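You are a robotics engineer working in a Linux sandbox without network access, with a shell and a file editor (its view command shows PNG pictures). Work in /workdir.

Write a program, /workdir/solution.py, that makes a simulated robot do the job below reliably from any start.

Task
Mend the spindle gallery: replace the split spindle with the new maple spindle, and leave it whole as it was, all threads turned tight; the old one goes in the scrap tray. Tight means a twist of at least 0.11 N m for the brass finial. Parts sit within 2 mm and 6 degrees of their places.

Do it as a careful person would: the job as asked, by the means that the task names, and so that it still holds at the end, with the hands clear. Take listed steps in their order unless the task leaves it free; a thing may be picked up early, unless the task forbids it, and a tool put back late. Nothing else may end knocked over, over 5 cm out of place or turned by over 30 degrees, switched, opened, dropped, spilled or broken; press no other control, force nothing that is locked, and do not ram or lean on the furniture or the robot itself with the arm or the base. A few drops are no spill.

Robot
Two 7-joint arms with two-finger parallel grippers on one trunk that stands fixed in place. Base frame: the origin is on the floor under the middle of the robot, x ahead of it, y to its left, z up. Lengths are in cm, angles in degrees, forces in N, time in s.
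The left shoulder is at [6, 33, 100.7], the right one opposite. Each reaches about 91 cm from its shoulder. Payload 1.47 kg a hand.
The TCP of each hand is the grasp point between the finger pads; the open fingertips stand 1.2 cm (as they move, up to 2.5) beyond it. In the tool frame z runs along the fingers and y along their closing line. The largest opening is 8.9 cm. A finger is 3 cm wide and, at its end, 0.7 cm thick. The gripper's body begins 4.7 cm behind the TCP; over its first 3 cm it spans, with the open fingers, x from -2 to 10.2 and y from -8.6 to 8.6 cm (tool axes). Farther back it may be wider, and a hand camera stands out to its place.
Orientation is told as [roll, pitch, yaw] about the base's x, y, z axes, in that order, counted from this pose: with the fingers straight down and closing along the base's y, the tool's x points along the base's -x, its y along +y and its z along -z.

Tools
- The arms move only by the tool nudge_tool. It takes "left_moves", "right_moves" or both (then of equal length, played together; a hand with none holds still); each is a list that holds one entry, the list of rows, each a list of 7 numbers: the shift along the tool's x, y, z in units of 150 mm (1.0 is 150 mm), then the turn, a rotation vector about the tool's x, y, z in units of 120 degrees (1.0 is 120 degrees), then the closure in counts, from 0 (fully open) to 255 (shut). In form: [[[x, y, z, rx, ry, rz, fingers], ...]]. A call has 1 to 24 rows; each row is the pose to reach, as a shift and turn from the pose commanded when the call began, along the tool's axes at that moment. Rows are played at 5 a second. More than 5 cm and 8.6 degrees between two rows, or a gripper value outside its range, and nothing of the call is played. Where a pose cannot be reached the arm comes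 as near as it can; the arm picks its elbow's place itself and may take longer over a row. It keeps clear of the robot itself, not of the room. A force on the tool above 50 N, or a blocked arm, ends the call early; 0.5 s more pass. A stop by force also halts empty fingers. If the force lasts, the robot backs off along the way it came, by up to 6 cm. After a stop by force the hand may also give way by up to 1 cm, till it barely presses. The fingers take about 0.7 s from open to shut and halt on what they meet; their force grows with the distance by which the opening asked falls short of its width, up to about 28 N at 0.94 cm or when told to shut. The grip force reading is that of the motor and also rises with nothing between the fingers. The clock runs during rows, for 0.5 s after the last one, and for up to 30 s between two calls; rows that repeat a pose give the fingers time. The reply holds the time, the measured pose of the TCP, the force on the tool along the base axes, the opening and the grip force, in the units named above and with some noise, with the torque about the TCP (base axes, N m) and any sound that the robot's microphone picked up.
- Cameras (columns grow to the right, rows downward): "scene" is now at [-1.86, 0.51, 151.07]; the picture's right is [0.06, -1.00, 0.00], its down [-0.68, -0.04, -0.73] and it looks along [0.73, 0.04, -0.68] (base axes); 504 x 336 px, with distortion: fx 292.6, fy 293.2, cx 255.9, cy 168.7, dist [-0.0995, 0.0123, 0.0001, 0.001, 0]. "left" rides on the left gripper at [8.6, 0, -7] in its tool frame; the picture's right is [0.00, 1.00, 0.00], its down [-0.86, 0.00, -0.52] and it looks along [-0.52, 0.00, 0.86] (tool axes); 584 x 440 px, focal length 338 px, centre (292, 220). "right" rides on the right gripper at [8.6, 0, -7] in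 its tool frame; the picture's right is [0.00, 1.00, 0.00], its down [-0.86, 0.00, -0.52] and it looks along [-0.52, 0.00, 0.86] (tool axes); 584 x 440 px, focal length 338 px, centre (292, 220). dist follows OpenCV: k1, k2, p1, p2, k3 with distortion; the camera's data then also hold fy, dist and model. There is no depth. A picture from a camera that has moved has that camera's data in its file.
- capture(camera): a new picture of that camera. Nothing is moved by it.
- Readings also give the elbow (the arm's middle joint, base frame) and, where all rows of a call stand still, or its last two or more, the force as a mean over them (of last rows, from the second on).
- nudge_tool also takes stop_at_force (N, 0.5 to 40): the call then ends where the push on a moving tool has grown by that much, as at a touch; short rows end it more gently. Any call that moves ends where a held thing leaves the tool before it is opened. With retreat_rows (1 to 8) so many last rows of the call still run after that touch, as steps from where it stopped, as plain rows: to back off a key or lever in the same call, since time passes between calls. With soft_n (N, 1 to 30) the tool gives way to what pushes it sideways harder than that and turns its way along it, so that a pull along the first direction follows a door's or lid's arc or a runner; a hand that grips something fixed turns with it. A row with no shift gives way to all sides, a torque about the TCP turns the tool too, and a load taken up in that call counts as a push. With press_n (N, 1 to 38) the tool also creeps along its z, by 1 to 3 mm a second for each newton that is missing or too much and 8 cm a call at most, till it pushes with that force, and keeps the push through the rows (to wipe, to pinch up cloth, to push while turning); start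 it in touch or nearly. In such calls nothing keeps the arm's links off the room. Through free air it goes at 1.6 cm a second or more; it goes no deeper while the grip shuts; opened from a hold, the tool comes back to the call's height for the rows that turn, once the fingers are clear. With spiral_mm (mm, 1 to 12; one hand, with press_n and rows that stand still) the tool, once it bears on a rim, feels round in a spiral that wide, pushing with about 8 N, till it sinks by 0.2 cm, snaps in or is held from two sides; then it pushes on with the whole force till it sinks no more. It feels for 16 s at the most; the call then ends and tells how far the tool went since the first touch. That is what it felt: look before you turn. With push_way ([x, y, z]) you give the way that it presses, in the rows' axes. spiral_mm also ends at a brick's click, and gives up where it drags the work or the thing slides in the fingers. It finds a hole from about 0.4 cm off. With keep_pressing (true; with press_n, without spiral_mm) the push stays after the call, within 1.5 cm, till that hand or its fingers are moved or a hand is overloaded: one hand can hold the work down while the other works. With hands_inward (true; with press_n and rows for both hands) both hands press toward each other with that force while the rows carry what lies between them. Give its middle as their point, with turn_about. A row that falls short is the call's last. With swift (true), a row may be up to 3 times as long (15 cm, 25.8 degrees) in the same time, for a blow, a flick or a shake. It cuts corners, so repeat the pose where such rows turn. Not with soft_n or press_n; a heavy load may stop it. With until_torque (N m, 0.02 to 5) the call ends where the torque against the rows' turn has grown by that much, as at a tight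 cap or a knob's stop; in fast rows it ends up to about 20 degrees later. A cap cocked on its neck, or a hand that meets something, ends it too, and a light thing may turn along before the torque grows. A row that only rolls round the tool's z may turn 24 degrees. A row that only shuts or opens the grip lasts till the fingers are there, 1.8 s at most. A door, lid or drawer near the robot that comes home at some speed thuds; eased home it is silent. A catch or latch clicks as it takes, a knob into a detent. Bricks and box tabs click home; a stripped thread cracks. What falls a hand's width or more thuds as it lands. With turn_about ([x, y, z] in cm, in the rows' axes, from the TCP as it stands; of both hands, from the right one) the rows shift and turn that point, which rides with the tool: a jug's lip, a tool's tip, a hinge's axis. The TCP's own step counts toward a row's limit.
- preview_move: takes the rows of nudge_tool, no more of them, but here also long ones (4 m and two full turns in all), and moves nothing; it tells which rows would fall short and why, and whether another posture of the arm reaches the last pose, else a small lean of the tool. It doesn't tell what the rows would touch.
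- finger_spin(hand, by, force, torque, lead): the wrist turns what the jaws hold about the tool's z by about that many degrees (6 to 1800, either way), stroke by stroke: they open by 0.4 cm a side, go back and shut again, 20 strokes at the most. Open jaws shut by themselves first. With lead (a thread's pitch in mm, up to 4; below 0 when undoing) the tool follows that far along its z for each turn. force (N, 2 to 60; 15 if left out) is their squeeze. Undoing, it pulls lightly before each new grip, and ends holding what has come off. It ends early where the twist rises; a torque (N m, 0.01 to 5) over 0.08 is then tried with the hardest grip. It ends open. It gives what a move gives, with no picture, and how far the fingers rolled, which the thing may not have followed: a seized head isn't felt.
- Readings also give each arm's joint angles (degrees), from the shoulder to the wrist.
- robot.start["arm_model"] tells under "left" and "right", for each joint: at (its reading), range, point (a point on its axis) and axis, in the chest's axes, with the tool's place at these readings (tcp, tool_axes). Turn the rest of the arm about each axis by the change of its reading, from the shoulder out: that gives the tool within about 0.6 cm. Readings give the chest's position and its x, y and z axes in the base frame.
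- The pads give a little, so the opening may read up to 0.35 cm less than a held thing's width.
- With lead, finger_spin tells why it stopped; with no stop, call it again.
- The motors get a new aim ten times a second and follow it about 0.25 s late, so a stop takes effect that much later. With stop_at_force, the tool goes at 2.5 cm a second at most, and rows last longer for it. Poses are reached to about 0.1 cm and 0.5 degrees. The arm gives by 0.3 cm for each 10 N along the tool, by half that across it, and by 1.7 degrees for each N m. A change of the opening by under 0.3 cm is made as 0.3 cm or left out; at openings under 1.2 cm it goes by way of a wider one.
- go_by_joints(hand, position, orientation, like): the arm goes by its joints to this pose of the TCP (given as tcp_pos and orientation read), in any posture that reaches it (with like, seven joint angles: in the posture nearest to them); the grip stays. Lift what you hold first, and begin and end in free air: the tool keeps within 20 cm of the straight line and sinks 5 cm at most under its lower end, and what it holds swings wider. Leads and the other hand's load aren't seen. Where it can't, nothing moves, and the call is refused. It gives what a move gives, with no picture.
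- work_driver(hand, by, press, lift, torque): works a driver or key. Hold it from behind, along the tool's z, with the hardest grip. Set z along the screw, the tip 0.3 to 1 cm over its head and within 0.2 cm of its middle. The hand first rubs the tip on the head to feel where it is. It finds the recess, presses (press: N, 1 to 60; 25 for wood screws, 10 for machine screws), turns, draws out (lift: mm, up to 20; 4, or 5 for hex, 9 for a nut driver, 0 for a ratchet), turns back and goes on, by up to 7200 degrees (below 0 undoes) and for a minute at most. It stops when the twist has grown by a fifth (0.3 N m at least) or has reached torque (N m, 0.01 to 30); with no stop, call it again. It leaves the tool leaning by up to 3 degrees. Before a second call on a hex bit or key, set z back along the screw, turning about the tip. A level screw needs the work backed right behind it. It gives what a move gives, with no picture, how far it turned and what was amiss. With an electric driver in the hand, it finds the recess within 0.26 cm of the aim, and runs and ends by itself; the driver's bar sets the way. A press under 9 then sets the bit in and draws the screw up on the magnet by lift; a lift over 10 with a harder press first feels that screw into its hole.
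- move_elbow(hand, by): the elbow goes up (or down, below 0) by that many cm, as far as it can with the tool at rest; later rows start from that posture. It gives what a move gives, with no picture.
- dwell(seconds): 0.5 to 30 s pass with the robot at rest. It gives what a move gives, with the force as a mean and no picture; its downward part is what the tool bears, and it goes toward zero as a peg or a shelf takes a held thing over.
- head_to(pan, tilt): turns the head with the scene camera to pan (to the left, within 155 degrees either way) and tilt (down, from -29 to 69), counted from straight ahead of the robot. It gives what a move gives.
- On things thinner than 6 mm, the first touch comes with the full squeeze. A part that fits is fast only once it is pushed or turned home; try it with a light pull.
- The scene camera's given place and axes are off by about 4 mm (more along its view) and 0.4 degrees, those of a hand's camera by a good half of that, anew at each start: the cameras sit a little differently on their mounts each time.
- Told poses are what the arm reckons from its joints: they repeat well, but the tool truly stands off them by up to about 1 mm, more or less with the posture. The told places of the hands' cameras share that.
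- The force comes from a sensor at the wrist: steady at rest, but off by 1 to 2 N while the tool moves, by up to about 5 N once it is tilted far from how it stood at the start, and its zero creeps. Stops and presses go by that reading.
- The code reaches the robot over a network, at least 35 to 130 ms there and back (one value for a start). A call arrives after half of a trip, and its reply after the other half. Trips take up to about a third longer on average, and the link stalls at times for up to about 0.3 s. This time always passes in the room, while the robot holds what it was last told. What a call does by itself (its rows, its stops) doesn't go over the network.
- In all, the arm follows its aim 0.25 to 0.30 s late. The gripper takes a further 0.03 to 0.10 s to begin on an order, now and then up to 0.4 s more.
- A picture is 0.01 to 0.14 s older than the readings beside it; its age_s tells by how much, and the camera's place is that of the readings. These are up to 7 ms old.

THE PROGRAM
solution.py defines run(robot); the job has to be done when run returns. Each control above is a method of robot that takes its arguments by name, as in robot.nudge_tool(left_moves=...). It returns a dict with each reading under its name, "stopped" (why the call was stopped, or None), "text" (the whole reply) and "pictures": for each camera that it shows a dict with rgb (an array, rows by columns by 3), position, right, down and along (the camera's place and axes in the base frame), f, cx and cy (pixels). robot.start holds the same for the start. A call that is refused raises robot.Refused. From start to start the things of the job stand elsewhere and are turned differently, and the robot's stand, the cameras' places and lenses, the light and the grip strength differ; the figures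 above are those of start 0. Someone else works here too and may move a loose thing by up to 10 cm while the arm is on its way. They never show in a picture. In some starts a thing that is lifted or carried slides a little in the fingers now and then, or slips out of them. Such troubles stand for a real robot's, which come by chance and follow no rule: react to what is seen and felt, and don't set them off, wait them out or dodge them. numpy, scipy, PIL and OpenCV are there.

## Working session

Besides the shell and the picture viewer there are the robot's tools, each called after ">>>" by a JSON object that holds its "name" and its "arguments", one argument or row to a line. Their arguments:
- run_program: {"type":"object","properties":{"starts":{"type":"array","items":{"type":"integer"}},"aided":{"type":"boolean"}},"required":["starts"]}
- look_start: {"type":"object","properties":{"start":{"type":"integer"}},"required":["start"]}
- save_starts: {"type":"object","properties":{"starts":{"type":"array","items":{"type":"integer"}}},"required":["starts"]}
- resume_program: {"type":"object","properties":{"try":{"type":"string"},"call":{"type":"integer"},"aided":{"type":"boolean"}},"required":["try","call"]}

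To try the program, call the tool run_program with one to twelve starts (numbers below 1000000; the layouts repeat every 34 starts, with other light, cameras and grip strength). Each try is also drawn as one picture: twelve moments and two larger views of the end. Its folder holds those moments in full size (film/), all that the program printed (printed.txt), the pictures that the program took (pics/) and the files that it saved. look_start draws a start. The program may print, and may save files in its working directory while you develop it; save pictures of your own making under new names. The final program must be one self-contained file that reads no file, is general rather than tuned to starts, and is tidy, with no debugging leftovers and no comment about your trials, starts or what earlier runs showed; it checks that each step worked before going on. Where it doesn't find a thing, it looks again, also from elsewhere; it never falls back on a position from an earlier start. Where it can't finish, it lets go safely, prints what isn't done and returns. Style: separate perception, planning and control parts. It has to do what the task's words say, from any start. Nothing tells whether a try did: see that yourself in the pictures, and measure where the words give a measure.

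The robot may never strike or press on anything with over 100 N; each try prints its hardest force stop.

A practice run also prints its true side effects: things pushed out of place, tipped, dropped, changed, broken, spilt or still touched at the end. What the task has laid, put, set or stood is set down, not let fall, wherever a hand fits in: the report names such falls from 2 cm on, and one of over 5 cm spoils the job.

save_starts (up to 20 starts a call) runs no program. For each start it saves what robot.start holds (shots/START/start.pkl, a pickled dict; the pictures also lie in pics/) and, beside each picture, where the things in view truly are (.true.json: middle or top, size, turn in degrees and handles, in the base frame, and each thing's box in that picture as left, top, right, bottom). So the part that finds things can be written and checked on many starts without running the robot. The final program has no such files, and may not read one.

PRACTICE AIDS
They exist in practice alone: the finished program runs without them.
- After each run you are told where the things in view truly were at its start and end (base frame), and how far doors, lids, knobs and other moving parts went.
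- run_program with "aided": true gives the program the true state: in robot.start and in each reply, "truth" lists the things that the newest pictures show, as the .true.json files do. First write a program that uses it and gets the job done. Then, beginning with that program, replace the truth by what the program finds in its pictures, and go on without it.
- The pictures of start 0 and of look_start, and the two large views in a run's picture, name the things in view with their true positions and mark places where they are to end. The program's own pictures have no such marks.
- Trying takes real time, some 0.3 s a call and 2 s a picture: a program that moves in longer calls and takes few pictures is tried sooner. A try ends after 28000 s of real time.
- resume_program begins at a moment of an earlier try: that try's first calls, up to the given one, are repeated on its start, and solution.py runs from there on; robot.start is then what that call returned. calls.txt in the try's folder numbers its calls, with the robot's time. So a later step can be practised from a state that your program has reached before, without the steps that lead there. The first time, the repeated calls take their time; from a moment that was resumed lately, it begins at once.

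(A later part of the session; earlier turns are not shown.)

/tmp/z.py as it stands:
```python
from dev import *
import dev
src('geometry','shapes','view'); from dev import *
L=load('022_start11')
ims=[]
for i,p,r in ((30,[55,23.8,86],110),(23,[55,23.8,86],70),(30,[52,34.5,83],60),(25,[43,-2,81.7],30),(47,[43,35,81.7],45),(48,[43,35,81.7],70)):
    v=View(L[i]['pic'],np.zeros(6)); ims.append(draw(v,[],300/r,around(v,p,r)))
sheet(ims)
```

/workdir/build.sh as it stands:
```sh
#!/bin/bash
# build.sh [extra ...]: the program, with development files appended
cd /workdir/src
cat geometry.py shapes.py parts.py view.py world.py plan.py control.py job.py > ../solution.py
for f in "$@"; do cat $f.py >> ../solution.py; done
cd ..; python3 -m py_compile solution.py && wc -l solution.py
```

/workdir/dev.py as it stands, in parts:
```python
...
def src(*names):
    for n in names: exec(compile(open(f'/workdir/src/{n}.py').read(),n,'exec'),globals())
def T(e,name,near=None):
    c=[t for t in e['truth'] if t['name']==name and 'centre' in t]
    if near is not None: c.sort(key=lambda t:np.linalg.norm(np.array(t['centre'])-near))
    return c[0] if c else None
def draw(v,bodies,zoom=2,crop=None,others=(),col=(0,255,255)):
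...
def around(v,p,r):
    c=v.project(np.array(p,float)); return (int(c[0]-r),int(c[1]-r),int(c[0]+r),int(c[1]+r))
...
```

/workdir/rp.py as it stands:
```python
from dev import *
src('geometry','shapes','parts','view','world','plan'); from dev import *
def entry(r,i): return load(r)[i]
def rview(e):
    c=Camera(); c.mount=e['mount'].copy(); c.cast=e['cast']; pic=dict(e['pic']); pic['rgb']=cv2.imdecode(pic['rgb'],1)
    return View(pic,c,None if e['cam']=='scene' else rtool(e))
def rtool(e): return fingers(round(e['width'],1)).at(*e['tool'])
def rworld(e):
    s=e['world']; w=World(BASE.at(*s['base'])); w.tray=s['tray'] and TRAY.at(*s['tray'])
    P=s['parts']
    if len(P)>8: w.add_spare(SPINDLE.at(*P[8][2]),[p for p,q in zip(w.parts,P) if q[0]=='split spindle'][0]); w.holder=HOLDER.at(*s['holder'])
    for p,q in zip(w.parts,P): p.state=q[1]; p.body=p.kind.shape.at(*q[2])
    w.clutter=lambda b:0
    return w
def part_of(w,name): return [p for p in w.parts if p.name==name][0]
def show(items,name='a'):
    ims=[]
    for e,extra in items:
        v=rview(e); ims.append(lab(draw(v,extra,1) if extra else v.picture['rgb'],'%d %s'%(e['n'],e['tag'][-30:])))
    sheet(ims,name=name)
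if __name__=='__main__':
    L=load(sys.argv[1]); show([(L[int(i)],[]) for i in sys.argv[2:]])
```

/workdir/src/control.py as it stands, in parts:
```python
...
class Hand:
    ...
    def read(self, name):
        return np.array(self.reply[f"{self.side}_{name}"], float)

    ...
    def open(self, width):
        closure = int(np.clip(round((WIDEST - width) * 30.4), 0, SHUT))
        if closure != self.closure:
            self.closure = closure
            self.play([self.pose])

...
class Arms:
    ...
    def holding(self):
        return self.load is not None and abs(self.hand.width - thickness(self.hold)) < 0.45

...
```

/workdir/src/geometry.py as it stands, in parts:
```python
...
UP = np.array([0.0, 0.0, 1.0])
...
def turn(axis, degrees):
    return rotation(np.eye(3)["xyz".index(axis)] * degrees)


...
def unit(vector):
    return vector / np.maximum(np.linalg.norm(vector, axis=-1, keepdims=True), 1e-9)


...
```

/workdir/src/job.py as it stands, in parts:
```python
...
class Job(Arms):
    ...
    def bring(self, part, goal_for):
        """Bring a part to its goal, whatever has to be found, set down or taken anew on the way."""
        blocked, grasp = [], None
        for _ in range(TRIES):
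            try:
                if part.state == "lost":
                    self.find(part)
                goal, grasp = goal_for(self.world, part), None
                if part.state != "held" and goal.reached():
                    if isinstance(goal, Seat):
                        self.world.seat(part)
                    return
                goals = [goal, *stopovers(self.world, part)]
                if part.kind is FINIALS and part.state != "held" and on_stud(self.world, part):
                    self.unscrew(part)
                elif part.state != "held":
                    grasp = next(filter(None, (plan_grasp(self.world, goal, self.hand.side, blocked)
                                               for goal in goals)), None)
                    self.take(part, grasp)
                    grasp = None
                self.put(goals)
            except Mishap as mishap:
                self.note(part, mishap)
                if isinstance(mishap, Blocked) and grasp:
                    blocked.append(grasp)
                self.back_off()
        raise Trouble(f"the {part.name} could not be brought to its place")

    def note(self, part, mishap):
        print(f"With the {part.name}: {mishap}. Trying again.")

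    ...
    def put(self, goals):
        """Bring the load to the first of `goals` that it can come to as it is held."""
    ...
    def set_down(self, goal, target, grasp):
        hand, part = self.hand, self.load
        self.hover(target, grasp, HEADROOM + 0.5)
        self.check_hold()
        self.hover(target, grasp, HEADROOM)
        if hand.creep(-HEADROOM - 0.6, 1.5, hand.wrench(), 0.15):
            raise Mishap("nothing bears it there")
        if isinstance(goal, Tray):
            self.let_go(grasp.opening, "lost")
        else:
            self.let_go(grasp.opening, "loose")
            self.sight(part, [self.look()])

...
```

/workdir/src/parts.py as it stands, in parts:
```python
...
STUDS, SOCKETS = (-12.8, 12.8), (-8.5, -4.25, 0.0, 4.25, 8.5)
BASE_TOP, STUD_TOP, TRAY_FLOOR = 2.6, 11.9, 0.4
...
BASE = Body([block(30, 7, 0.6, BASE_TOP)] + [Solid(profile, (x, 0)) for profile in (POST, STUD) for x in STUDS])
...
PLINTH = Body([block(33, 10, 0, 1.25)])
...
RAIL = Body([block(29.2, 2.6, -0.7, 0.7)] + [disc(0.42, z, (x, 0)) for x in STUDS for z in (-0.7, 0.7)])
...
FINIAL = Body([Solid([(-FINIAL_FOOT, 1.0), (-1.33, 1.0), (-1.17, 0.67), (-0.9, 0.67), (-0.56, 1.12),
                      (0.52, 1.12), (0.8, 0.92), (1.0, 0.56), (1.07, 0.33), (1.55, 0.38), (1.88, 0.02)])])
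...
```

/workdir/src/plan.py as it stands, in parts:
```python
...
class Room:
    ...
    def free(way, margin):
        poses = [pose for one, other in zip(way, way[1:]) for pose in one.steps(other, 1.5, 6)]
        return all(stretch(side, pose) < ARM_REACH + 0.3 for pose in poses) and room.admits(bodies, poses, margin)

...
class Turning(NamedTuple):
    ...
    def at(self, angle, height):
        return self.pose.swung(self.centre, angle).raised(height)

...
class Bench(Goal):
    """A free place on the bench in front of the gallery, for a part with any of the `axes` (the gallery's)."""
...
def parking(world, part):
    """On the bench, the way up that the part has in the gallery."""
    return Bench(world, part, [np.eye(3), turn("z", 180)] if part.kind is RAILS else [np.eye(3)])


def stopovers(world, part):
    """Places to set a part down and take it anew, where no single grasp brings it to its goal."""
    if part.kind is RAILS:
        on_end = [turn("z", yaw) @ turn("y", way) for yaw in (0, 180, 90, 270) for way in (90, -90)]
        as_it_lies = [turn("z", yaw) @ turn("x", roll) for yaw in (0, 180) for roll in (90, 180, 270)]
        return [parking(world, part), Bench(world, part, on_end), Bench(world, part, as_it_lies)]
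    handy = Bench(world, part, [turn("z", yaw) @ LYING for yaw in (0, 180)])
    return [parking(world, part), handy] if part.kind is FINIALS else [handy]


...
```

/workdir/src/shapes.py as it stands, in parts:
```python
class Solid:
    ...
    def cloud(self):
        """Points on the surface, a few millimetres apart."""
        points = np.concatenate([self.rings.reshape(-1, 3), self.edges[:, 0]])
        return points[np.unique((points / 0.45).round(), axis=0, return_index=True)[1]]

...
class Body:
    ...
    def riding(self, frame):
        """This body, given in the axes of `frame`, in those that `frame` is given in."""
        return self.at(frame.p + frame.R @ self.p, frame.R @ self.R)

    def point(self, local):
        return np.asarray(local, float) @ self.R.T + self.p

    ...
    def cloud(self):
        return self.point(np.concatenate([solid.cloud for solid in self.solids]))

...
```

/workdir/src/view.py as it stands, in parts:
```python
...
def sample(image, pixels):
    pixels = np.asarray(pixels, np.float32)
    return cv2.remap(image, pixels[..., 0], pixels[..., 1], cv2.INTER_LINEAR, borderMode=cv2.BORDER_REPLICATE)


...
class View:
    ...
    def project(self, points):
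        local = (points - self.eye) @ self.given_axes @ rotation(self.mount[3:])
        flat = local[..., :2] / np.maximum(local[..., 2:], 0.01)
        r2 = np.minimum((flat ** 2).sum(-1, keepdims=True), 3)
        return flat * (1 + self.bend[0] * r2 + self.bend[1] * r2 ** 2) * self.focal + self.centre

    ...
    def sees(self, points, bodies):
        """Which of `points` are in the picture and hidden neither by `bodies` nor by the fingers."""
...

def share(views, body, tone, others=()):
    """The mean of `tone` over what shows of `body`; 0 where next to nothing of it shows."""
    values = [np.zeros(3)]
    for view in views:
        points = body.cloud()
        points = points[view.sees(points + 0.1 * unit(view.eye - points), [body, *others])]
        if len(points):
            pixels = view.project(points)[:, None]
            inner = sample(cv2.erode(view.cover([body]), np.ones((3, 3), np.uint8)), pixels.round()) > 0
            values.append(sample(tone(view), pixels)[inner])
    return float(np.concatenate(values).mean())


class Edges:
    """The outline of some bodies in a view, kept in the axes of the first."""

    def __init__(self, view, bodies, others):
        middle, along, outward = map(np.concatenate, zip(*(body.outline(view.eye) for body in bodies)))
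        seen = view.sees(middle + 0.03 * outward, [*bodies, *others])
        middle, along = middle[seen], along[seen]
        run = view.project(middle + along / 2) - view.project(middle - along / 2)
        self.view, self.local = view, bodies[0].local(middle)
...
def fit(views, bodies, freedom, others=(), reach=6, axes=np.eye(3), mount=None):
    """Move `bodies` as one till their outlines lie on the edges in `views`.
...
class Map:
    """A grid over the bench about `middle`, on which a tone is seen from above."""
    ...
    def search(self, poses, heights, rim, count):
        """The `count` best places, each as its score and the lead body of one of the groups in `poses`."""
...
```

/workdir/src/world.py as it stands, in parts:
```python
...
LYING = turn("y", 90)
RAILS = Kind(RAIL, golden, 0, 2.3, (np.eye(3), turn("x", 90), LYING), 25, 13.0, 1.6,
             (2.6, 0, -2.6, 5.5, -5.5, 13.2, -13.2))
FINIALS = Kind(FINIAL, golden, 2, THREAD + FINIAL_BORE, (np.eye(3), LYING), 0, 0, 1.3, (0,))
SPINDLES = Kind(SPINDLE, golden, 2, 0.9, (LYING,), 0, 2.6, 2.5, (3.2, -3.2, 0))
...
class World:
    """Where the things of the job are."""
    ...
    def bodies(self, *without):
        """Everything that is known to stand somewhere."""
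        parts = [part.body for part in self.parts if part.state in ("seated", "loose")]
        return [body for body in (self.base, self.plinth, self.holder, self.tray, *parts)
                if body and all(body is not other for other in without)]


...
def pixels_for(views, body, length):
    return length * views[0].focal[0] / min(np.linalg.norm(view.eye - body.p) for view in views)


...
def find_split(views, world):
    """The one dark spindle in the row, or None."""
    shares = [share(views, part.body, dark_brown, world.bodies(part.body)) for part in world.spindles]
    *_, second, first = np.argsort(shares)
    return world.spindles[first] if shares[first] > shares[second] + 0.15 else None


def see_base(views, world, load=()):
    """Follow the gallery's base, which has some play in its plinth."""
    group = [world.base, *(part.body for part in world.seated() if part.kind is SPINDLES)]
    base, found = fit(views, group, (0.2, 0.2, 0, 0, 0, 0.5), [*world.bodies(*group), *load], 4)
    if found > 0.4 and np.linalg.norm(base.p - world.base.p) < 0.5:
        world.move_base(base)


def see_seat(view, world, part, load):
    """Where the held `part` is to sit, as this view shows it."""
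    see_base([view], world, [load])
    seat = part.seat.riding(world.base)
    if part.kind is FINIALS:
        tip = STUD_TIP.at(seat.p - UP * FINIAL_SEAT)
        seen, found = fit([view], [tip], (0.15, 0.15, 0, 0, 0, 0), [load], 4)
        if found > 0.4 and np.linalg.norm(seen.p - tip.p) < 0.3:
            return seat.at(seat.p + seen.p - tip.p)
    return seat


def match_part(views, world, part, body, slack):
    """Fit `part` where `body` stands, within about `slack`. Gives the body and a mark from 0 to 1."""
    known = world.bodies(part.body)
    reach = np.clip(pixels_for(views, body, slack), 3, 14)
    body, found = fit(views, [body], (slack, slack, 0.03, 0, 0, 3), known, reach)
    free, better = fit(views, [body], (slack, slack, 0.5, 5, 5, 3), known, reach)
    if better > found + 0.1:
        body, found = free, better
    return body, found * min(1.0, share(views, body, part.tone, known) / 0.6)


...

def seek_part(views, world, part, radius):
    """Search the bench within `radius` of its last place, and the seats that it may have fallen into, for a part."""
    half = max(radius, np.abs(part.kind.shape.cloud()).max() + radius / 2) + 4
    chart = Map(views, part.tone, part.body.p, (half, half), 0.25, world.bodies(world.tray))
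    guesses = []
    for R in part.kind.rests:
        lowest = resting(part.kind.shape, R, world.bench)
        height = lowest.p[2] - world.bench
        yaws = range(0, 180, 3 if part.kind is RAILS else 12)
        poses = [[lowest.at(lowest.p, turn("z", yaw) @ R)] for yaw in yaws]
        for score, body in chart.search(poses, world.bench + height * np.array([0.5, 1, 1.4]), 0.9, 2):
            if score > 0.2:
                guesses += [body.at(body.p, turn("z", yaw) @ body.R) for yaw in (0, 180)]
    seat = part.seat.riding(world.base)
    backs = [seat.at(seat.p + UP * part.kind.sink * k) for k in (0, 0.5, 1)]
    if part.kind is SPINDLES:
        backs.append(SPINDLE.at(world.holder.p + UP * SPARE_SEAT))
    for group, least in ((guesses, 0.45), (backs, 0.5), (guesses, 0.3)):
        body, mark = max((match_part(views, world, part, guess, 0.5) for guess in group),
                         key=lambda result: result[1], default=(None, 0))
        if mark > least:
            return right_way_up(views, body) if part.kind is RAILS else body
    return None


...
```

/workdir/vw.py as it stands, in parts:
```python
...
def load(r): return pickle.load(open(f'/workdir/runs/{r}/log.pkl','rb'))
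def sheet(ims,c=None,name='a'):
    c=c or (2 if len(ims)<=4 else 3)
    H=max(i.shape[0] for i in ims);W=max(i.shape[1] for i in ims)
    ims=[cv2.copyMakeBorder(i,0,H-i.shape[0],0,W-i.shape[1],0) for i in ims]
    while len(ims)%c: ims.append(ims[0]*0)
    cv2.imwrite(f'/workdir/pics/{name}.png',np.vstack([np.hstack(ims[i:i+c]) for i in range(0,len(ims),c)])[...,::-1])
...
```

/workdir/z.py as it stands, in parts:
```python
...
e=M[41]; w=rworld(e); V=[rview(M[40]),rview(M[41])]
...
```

```bash
cd /workdir && cat > ed.py <<'EOF'
def sub(f,a,b):
    f='/workdir/src/'+f+'.py'; s=open(f).read(); assert s.count(a)==1,(f,a,s.count(a)); open(f,'w').write(s.replace(a,b))
def between(f,a,b,new):
    f='/workdir/src/'+f+'.py'; s=open(f).read(); i=s.index(a); j=s.index(b,i+1) if b else len(s); open(f,'w').write(s[:i]+new+s[j:])
EOF
python3 - <<'EOF'
from ed import *
between('view','def share(','class Edges','''def brightness(view):
    return np.log(view.light + 0.01)


def share(views, body, tone, others=()):
    """The mean of `tone` over what shows of `body`; 0 where next to nothing of it shows."""
    local = body.local(body.cloud())
    size = np.ptp(local, axis=0)
    core, values = body.point(local * (1 - 0.45 * size.min() / size)), [np.zeros(3)]
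    for view in views:
        shown = view.sees(core, others)
        if shown.any():
            values.append(sample(tone(view), view.project(core[shown])[:, None])[:, 0])
    return float(np.concatenate(values).mean())


''')
between('world','    shares = [share(views, part.body, dark_brown','def see_base','''    light = [share(views, part.body, brightness, world.bodies(part.body)) for part in world.spindles]
    darkest, second, *_ = np.argsort(light)
    return world.spindles[darkest] if light[darkest] < light[second] - 0.25 else None


''')
sub('world','    if better > found + 0.1:','    if better > found + 0.1 and free.cloud()[:, 2].min() > world.bench - 0.25:')
sub('world','''            if score > 0.2:
''','''            if (np.abs(world.tray.local(body.p)[:2]) < [7, 4]).all():
                body = body.at(body.p + UP * TRAY_FLOOR)
            if score > 0.2:
''')
EOF
python3 z.py 2>&1 | cut -c1-130 | sed -n '1,8p;16,40p' | cut -c1-100
cat > an.py <<'EOF'
"""an.py RUNPREFIX : short account of the traces"""
import sys,glob,re,numpy as np
for d in sorted(glob.glob('runs/%s*'%sys.argv[1])):
    try: L=open(d+'/trace.txt').read().split('\n')
    except OSError: continue
    print('==',d[5:],L[-2]); ins=0
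    for l in L:
        m=re.search(r'err \[(.*?)\]',l); e=np.abs(np.array(m.group(1).split(),float)) if m else np.zeros(3)
        k=re.search(r'mark ([\d.]+)',l); t=re.search(r'tilt (\d+)/(\d+)',l)
        if 'insert [' in l or 'BRING' in l: ins=0
        if ' seat [' in l: ins+=1
        bad=any(w in l for w in('MISHAP','SOUND','PREVIEW','cal False','takes False','None','DROP')) or ('STOP' in l and 'torque' not in l and 'left the' not in l) or (' seek ' in l and 'split' not in l) \
            or e[:2].max()>0.24 or e[2]>0.35 or (k and float(k.group(1))<0.5) or (t and abs(int(t.group(1))-int(t.group(2)))>3) or (' seat [' in l and ins>1)
        if bad: print(l[:150])
EOF
./build.sh log
```

```text
33 0.863345968507101 0.831678563198654 [0.54 0.71 0.81] 0.07827053 [199.76 153.68  89.35]
34 0.879791312697922 0.8311077362166763 [0.57 0.74 0.86] 0.07827053 [224.45 168.21  96.2 ]
39 0.8786717423135985 0.876796423147122 [0.56 0.74 0.86] 0.07827053 [203.24 152.9   86.58]
   [42.53 16.17 80.64] [0. 0. 1.] -> [42.44 16.12 80.65] [0. 0. 1.] 0.87 0.89
   [42.53 16.17 80.64] [0. 0. 1.] -> [42.44 16.12 80.65] [0. 0. 1.] 0.87 0.89
   [42.53 19.17 80.64] [0. 0. 1.] -> [42.61 19.21 80.65] [0. 0. 1.] 0.74 0.82
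   [42.53 19.17 80.64] [0. 0. 1.] -> [42.61 19.21 80.65] [0. 0. 1.] 0.74 0.82
   [42.28 16.17 81.24] [0. 1. 0.] -> [41.93 16.46 81.25] [0. 1. 0.] 0.40 0.90
start0 [-0.77 -0.76 -0.83 -1.36 -0.71] [0.94 0.92 0.94 0.62 0.89] [0.7  0.7  0.73 0.43 0.69]
start1 [-0.47 -0.61 -0.64 -1.14 -0.52] [0.95 0.95 0.96 0.59 0.89] [0.75 0.76 0.76 0.43 0.7 ]
start3 [-0.62 -0.7  -0.76 -1.42 -0.7 ] [0.95 0.93 0.95 0.61 0.88] [0.69 0.69 0.71 0.38 0.65]
start4 [-0.5  -0.54 -0.58 -1.14 -0.51] [0.94 0.91 0.94 0.55 0.87] [0.71 0.7  0.72 0.37 0.67]
start5 [-0.9  -0.8  -0.79 -1.41 -0.7 ] [0.93 0.93 0.95 0.58 0.87] [0.74 0.74 0.75 0.41 0.69]
start6 [-0.46 -0.52 -0.58 -1.22 -0.51] [0.95 0.93 0.95 0.59 0.87] [0.7  0.68 0.7  0.36 0.63]
start7 [-0.53 -0.65 -0.69 -1.27 -0.62] [0.95 0.95 0.96 0.58 0.88] [0.67 0.68 0.7  0.34 0.64]
start8 [-0.6  -0.72 -0.77 -1.36 -0.71] [0.92 0.95 0.97 0.58 0.88] [0.77 0.82 0.84 0.5  0.78]
start9 [-0.76 -0.74 -0.8  -1.28 -0.7 ] [0.92 0.92 0.95 0.59 0.91] [0.68 0.69 0.71 0.4  0.68]
start10 [-0.49 -0.58 -0.63 -1.17 -0.54] [0.96 0.94 0.96 0.59 0.87] [0.76 0.73 0.74 0.39 0.63]
start11 [-0.49 -0.51 -0.52 -1.2  -0.52] [0.98 0.94 0.97 0.59 0.9 ] [0.84 0.8  0.83 0.48 0.77]
start12 [-0.59 -0.73 -0.75 -1.34 -0.69] [0.93 0.97 0.97 0.61 0.9 ] [0.75 0.77 0.78 0.44 0.71]
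start2 [-0.76 -0.66 -0.68 -1.19 -0.68] [0.99 0.94 0.96 0.61 0.89] [0.78 0.75 0.76 0.44 0.69]
start5 [-0.96 -0.84 -0.85 -1.36 -0.73] [0.98 0.93 0.96 0.62 0.9 ] [0.8  0.75 0.77 0.45 0.7 ]
1708 solution.py
```

```bash
cd /workdir && python3 - <<'EOF'
from ed import *
sub('view','''def brightness(view):
    return np.log(view.light + 0.01)
''','''def glow(view):
    """High on light, warm wood; low on dark wood and in holes."""
    return view.warmth + np.log(view.light + 0.01)
''')
between('world','    light = [share(views, part.body, brightness','def see_base','''    glows = [share(views, part.body, glow, world.bodies(part.body)) for part in world.spindles]
    darkest, second, *_ = np.argsort(glows)
    return world.spindles[darkest] if glows[darkest] < glows[second] - 0.35 else None


''')
between('world','def match_part','def seek_part','''def holes_show(views, rail, places, others=()):
    """Whether the rail's top shows holes at `places` along it; None where none of them is in view."""
    spots = rail.point([(x + aside, 0, 0.7) for aside in (0, -1.1, 1.1) for x in places])
    depths = []
    for view in views:
        if unit(view.eye - rail.p) @ rail.R[:, 2] > 0.25:
            shown = view.sees(spots + 0.05 * rail.R[:, 2], [rail, *others]).reshape(3, -1).all(axis=0)
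            hole, *beside = sample(glow(view), view.project(spots).reshape(3, -1, 2))
            depths += list((np.minimum(*beside) - hole)[shown])
    return bool(np.median(depths) > 0.3) if depths else None


def right_way_up(views, rail):
    """`rail`, turned over if the sockets for the spindles show that to be how it lies."""
    over = rail.at(rail.p, rail.R @ turn("x", 180))
    return over if holes_show(views, rail, SOCKETS) or holes_show(views, over, SOCKETS) is False else rail


def match_part(views, world, part, body, slack):
    """Fit `part` where `body` stands, within about `slack`. Gives the body and a mark from 0 to 1."""
    known = world.bodies(part.body)
    reach = np.clip(pixels_for(views, body, slack), 3, 14)
    body, found = fit(views, [body], (slack, slack, 0.03, 0, 0, 3), known, reach)
    free, better = fit(views, [body], (slack, slack, 0.5, 5, 5, 3), known, reach)
    if better > found + 0.1 and free.cloud()[:, 2].min() > world.bench - 0.25:
        body, found = free, better
    if part.kind is RAILS and holes_show(views, body, STUDS, known) is False:
        found /= 3
    return body, found * min(1.0, share(views, body, part.tone, known) / 0.6)


''')
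sub('plan','''    handy = Bench(world, part, [turn("z", yaw) @ LYING for yaw in (0, 180)])
    return [parking(world, part), handy] if part.kind is FINIALS else [handy]
''','''    if part.kind is FINIALS:
        return [parking(world, part), Bench(world, part, [turn("z", yaw) @ LYING for yaw in (0, 180)])]
    return [Bench(world, part, [turn("z", yaw) @ turn("y", slope) for yaw in (0, 180) for slope in slopes])
            for slopes in ((90,), (62, 118))]
''')
sub('job','''        if isinstance(goal, Tray):
            self.let_go''','''        if part.kind is SPINDLES:       # it may fall flat and roll
            self.let_go''')
sub('job','''        blocked, grasp = [], None
''','''        blocked, grasp, failures = [], None, 0
''')
sub('job','''                self.put(goals)
            except Mishap as mishap:
                self.note(part, mishap)
''','''                self.put(goals if failures < 2 else goals[1:])
                failures = 0
            except Mishap as mishap:
                self.note(part, mishap)
                failures = failures + 1 if self.holding() else 0
''')
EOF
cat > z.py <<'EOF'
from rp import *
M=load('027_start2')
for i in (18,19,20,33,34,35,36,37,38,39,40,41):
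    e=M[i]; w=rworld(e); v=rview(e); t=T(e,'gallery rail'); b=RAIL.at(np.array(t['centre'])-[0,0,.08],turn('z',t['yaw']))
    b,_=fit([v],[b],(.1,.1,.03,0,0,1),[],5)
    print(i,holes_show([v],b,STUDS),holes_show([v],b,SOCKETS),holes_show([v],b.at(b.p+b.R[:,0]*2),STUDS),holes_show([v],b.at(b.p-b.R[:,0]*2),STUDS),end=' | ')
EOF
python3 z.py; ./build.sh log
```

```text
18 None False None False | 19 None False None False | 20 True False None False | 33 True False None False | 34 None False None False | 35 None False None False | 36 True False False False | 37 True False False False | 38 True False None False | 39 None False None False | 40 True False False False | 41 True False False False | 1715 solution.py
```

>>> {"name": "run_program", "arguments": {
  "starts": [0,1,5,11],
  "aided": true
}}

```text
start 0: the program ran to its end; ended at 1436 s after 1000 calls; force stops 0; side effects: none; picture: runs/028_start0/film.png
truly, at the start (base frame, cm): maple spindle middle [70.0, 19.5, 86.1], turned -90.0 degrees; new maple spindle middle [67.0, 34.5, 85.1], turned -90.0 degrees; maple spindle middle [70.0, 11.0, 86.1], turned -90.0 degrees; maple spindle middle [70.0, 6.7, 86.1], turned -90.0 degrees; maple spindle middle [70.0, 2.5, 86.1], turned -90.0 degrees; gallery rail middle [70.0, 11.0, 90.3], turned -90.0 degrees; brass finial middle [70.0, 23.8, 92.7], turned -90.0 degrees; brass finial middle [70.0, -1.8, 92.7], turned -90.0 degrees; split spindle middle [70.0, 15.2, 86.1], turned -90.0 degrees; scrap tray top [67.0, -13.5, 80.4], turned -90.0 degrees; gallery base middle [70.0, 11.0, 86.3], turned -90.0 degrees
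truly, at the end (base frame, cm): maple spindle middle [70.0, 19.4, 86.1], turned -90.0 degrees; new maple spindle middle [70.0, 15.1, 86.1], turned -90.0 degrees; maple spindle middle [70.0, 10.9, 86.1], turned -91.0 degrees; maple spindle middle [70.0, 6.6, 86.1], turned -90.0 degrees; maple spindle middle [70.0, 2.4, 86.1], turned -90.0 degrees; gallery rail middle [70.0, 10.9, 90.3], turned -90.0 degrees; brass finial middle [70.0, 23.7, 92.7], turned 150.0 degrees; brass finial middle [70.0, -1.9, 92.7], turned -120.0 degrees; split spindle middle [67.0, -13.5, 81.1], turned 91.0 degrees; scrap tray top [67.0, -13.5, 80.4], turned -90.0 degrees
With the left finial: stopped in row 8 (left hand): the held thing left the tool. Trying again.
With the left finial: the fingers did not close on the left finial. Trying again.
The gallery is mended, its finials are tight and the split spindle lies in the tray.

start 1: the program ran to its end; ended at 78 s after 50 calls; force stops 0; side effects: none; picture: runs/028_start1/film.png
truly, at the start (base frame, cm): maple spindle middle [65.0, 4.5, 86.1], turned -90.0 degrees; new maple spindle middle [62.0, 19.5, 85.1], turned -90.0 degrees; maple spindle middle [65.0, -4.0, 86.1], turned -90.0 degrees; maple spindle middle [65.0, -8.2, 86.1], turned -90.0 degrees; maple spindle middle [65.0, -12.5, 86.1], turned -90.0 degrees; gallery rail middle [65.0, -4.0, 90.3], turned -90.0 degrees; brass finial middle [65.0, 8.8, 92.7], turned -90.0 degrees; brass finial middle [65.0, -16.8, 92.7], turned -90.0 degrees; split spindle middle [65.0, 0.3, 86.1], turned -90.0 degrees; scrap tray top [62.0, -28.5, 80.4], turned -90.0 degrees
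truly, at the end (base frame, cm): maple spindle middle [65.0, 4.5, 86.1], turned -90.0 degrees; new maple spindle middle [62.0, 19.5, 85.1], turned -90.0 degrees; maple spindle middle [65.0, -4.0, 86.1], turned -90.0 degrees; maple spindle middle [65.0, -8.2, 86.1], turned -90.0 degrees; maple spindle middle [65.0, -12.5, 86.1], turned -90.0 degrees; gallery rail middle [65.0, -4.0, 90.3], turned -90.0 degrees; brass finial middle [65.0, 8.8, 92.7], turned -90.0 degrees; brass finial middle [65.0, -16.8, 92.7], turned -90.0 degrees; split spindle middle [65.0, 0.3, 86.1], turned -90.0 degrees; scrap tray top [62.0, -28.5, 80.4], turned -90.0 degrees; scrap tray middle [62.0, -28.5, 81.2], turned -90.0 degrees; lid middle [80.5, -30.5, 99.3], turned -110.0 degrees
Stopped: the left hand's camera does not make out the gallery. Not done: find the gallery, the new spindle and the tray; take off the finials; take off the rail; lay the split spindle in the tray; set in the new spindle; put the rail back; screw both finials on tight; check the whole.

start 5: the program ran to its end; ended at 1202 s after 802 calls; force stops 0; side effects: none; picture: runs/028_start5/film.png
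truly, at the start (base frame, cm): maple spindle middle [70.0, 24.5, 86.1], turned -90.0 degrees; new maple spindle middle [67.0, 39.5, 85.1], turned -90.0 degrees; maple spindle middle [70.0, 16.0, 86.1], turned -90.0 degrees; maple spindle middle [70.0, 11.8, 86.1], turned -90.0 degrees; maple spindle middle [70.0, 7.5, 86.1], turned -90.0 degrees; gallery rail middle [70.0, 16.0, 90.3], turned -90.0 degrees; brass finial middle [70.0, 28.8, 92.7], turned -90.0 degrees; brass finial middle [70.0, 3.2, 92.7], turned -90.0 degrees; split spindle middle [70.0, 20.3, 86.1], turned -90.0 degrees; scrap tray top [67.0, -8.5, 80.4], turned -90.0 degrees
truly, at the end (base frame, cm): maple spindle middle [70.0, 24.4, 86.1], turned -90.0 degrees; new maple spindle middle [70.0, 20.2, 86.1], turned -90.0 degrees; maple spindle middle [70.0, 16.0, 86.1], turned -90.0 degrees; maple spindle middle [69.9, 11.7, 86.1], turned -90.0 degrees; maple spindle middle [69.9, 7.5, 86.1], turned -91.0 degrees; gallery rail middle [69.9, 16.0, 90.3], turned -90.0 degrees; brass finial middle [70.1, 28.8, 92.7], turned -135.0 degrees; brass finial middle [69.9, 3.2, 92.7], turned -118.0 degrees; split spindle middle [67.2, -7.7, 81.1], turned -91.0 degrees; scrap tray top [67.0, -8.5, 80.4], turned -90.0 degrees
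The gallery is mended, its finials are tight and the split spindle lies in the tray.

start 11: the program ran to its end; ended at 1039 s after 738 calls; force stops 0; side effects: none; picture: runs/028_start11/film.png
truly, at the start (base frame, cm): maple spindle middle [55.0, 19.5, 86.1], turned -90.0 degrees; new maple spindle middle [52.0, 34.5, 85.1], turned -90.0 degrees; maple spindle middle [55.0, 11.0, 86.1], turned -90.0 degrees; maple spindle middle [55.0, 6.7, 86.1], turned -90.0 degrees; maple spindle middle [55.0, 2.5, 86.1], turned -90.0 degrees; gallery rail middle [55.0, 11.0, 90.3], turned -90.0 degrees; brass finial middle [55.0, 23.8, 92.7], turned -90.0 degrees; brass finial middle [55.0, -1.8, 92.7], turned -90.0 degrees; split spindle middle [55.0, 15.2, 86.1], turned -90.0 degrees; scrap tray top [52.0, -13.5, 80.4], turned -90.0 degrees; scrap tray middle [52.0, -13.5, 81.2], turned -90.0 degrees; lid middle [70.5, -15.5, 99.3], turned -110.0 degrees; gallery base middle [55.0, 11.0, 86.3], turned -90.0 degrees; honey dye bottle middle [70.5, -15.5, 89.9], turned -110.0 degrees; raw test board middle [68.5, 2.5, 80.7], turned -88.0 degrees
truly, at the end (base frame, cm): maple spindle middle [55.0, 19.4, 86.1], turned -90.0 degrees; new maple spindle middle [55.0, 15.1, 86.1], turned -91.0 degrees; maple spindle middle [55.0, 10.9, 86.1], turned -90.0 degrees; maple spindle middle [55.0, 6.7, 86.1], turned -90.0 degrees; maple spindle middle [55.0, 2.4, 86.1], turned -90.0 degrees; gallery rail middle [55.0, 10.9, 90.3], turned -90.0 degrees; brass finial middle [55.1, 23.7, 92.7], turned -119.0 degrees; brass finial middle [54.9, -1.9, 92.7], turned -119.0 degrees; split spindle middle [52.5, -12.6, 81.0], turned -91.0 degrees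; scrap tray top [52.0, -13.5, 80.4], turned -90.0 degrees; lid middle [70.5, -15.5, 99.3], turned -110.0 degrees; scrap tray middle [52.0, -13.5, 81.2], turned -90.0 degrees; dyed maple slat middle [71.0, 65.5, 82.8], turned -90.0 degrees
The gallery is mended, its finials are tight and the split spindle lies in the tray.
```

```bash
cd /workdir; python3 an.py 028
```

```text
== 028_start0 1000 1436 cpu 18
 462  657   hold rail [ 0.01 -0.06  0.07] err [ 0.1  -0.26 -0.01] tilt 0/0
 558  758 MISHAP left finial stopped in row 8 (left hand): the held thing left the tool [58.58 36.79 96.05] y270 l0.1 0.0
 569  771   seek left finial 14 [60.23 36.72 81.54] err [-0.27 -0.08  0.56] tilt 0/126
 574  786   match left finial mark 0.42 moved [0.2  0.05 0.  ] err [-0.08 -0.04  0.56] tilt 0/126
 577  789   match left finial mark 0.44 moved [-0.01  0.22 -0.  ] err [-0.08  0.18  0.55] tilt 0/126
 580  792 MISHAP left finial the fingers did not close on the left finial [60.42 36.98 82.75] y270 l0.0 2.81
 591  806   seek left finial 14 [59.83 36.74 81.06] err [ 0.05 -0.06 -0.04] tilt 90/90
 591  806 grasp left finial Seat None
 591  806 grasp left finial Bench None
 632  852 grasp left finial Seat None
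== 028_start1   50   78 cpu 5
  19   30   cal False [ 0.34  0.04  0.11  0.17 -0.02  0.05] [65.23 -5.23 80.02] 90.05
  33   50   cal False [ 0.34  0.03  0.12  0.2  -0.    0.16] [65.23 -5.23 80.02] 90.05
  47   70   cal False [ 0.35  0.01  0.21  0.19 -0.02  0.16] [65.23 -5.23 80.02] 90.05
== 028_start11  738 1039 cpu 13
 222  338   hold rail [0.02 0.11 0.05] err [-0.09 -0.25 -0.09] tilt 0/0
 226  346   hold rail [ 0.    0.14 -0.06] err [-0.11 -0.27 -0.07] tilt 0/0
 245  362   match rail mark 0.87 moved [-0.13  0.01  0.01] err [-0.08 -0.25 -0.1 ] tilt 0/0
 373  516   match rail mark 0.87 moved [ 0.02 -0.03  0.  ] err [-0.06 -0.28 -0.1 ] tilt 0/0
 377  520   match rail mark 0.89 moved [-0.03 -0.    0.02] err [-0.09 -0.28 -0.08] tilt 0/0
 398  540   hold rail [0.02 0.08 0.06] err [-0.06 -0.37 -0.01] tilt 0/0
 469  611   match rail mark 0.83 moved [-0.12 -0.08  0.  ] err [-0.08 -0.29 -0.14] tilt 0/0
== 028_start5  802 1202 cpu 15
 212  389   hold left finial [-0.06 -0.1   0.05] err [-0.11 -0.14 -0.36] tilt 1/1
```

```bash
cd /workdir && grep -n "pic" runs/028_start11/trace.txt | awk '$2>=222 && $2<=405 {print $2,$5,$6}' | tr '\n' ';'; grep "pic" runs/028_start0/trace.txt | awk '$1>=558 && $1<=640 {print $1,$4}' | tr '\n' ';'; cat > z.py <<'EOF'
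from rp import *
A=load('028_start1'); B=load('028_start0'); C=load('028_start11')
b=[e for e in B if 569<=e['n']<=577]; c=[e for e in C if e['n'] in(373,398)]
w=rworld(A[1]); v=rview(A[1]); 
def whole(base): return [base, *(part.body for part in World(base).parts)]
poses=[whole(BASE.at(UP*80,turn('z',y))) for y in (86,88,90,92,94)]
score,base=Map([v],golden,w.base.p,(20,25),.5).search(poses,80+np.array([2.5,6.1,10.3,12.6]),1.5,1)[0]
r=fit([v],whole(base),(1,1,.3,0,0,3),[PLINTH.riding(base)],pixels_for([v],base,.7)); print(score,base.p,r[0].p,r[1])
ims=[v.picture['rgb']]
for e in b[:2]:
    v=rview(e); p=part_of(rworld(e),'left finial').body if e['n']>570 else FINIAL.at([60.2,36.7,81.5]); ims.append(draw(v,[],4,around(v,p.p,55)))
for e in c:
    v=rview(e); ims.append(draw(v,[rworld(e).rail.body if e['hold'] is None else RAIL.at(*e['hold']).riding(rtool(e))],1))
sheet(ims)
EOF
python3 z.py
```

```text
222 18 bring/put/check_hold;226 19 bring/put/set_down/check_hold;245 20 bring/put/set_down;251 21 bring/take/approach;261 22 bring/put/check_hold;267 23 bring/put/set_down/check_hold;290 24 bring/find/look_at;293 25 bring/find/look_at;298 26 fill_row/bring/take/approach;303 27 fill_row/bring/take/approach;312 28 fill_row/bring/put/check_hold;316 29 bring/put/insert/check_hold;320 30 bring/put/insert;363 31 bring/put/insert;368 32 <module>/fill_row/look_at;373 33 bring/take/approach;377 34 bring/take/approach;394 35 bring/put/check_hold;398 36 bring/put/insert/check_hold;566 41;569 42;574 43;577 44;588 45;591 46;596 47;599 48;608 49;612 50;632 51;638 52;0.28556135296821594 [65.23 -3.23 80.  ] [65.29 -3.68 80.19] 0.8454390148596233
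```

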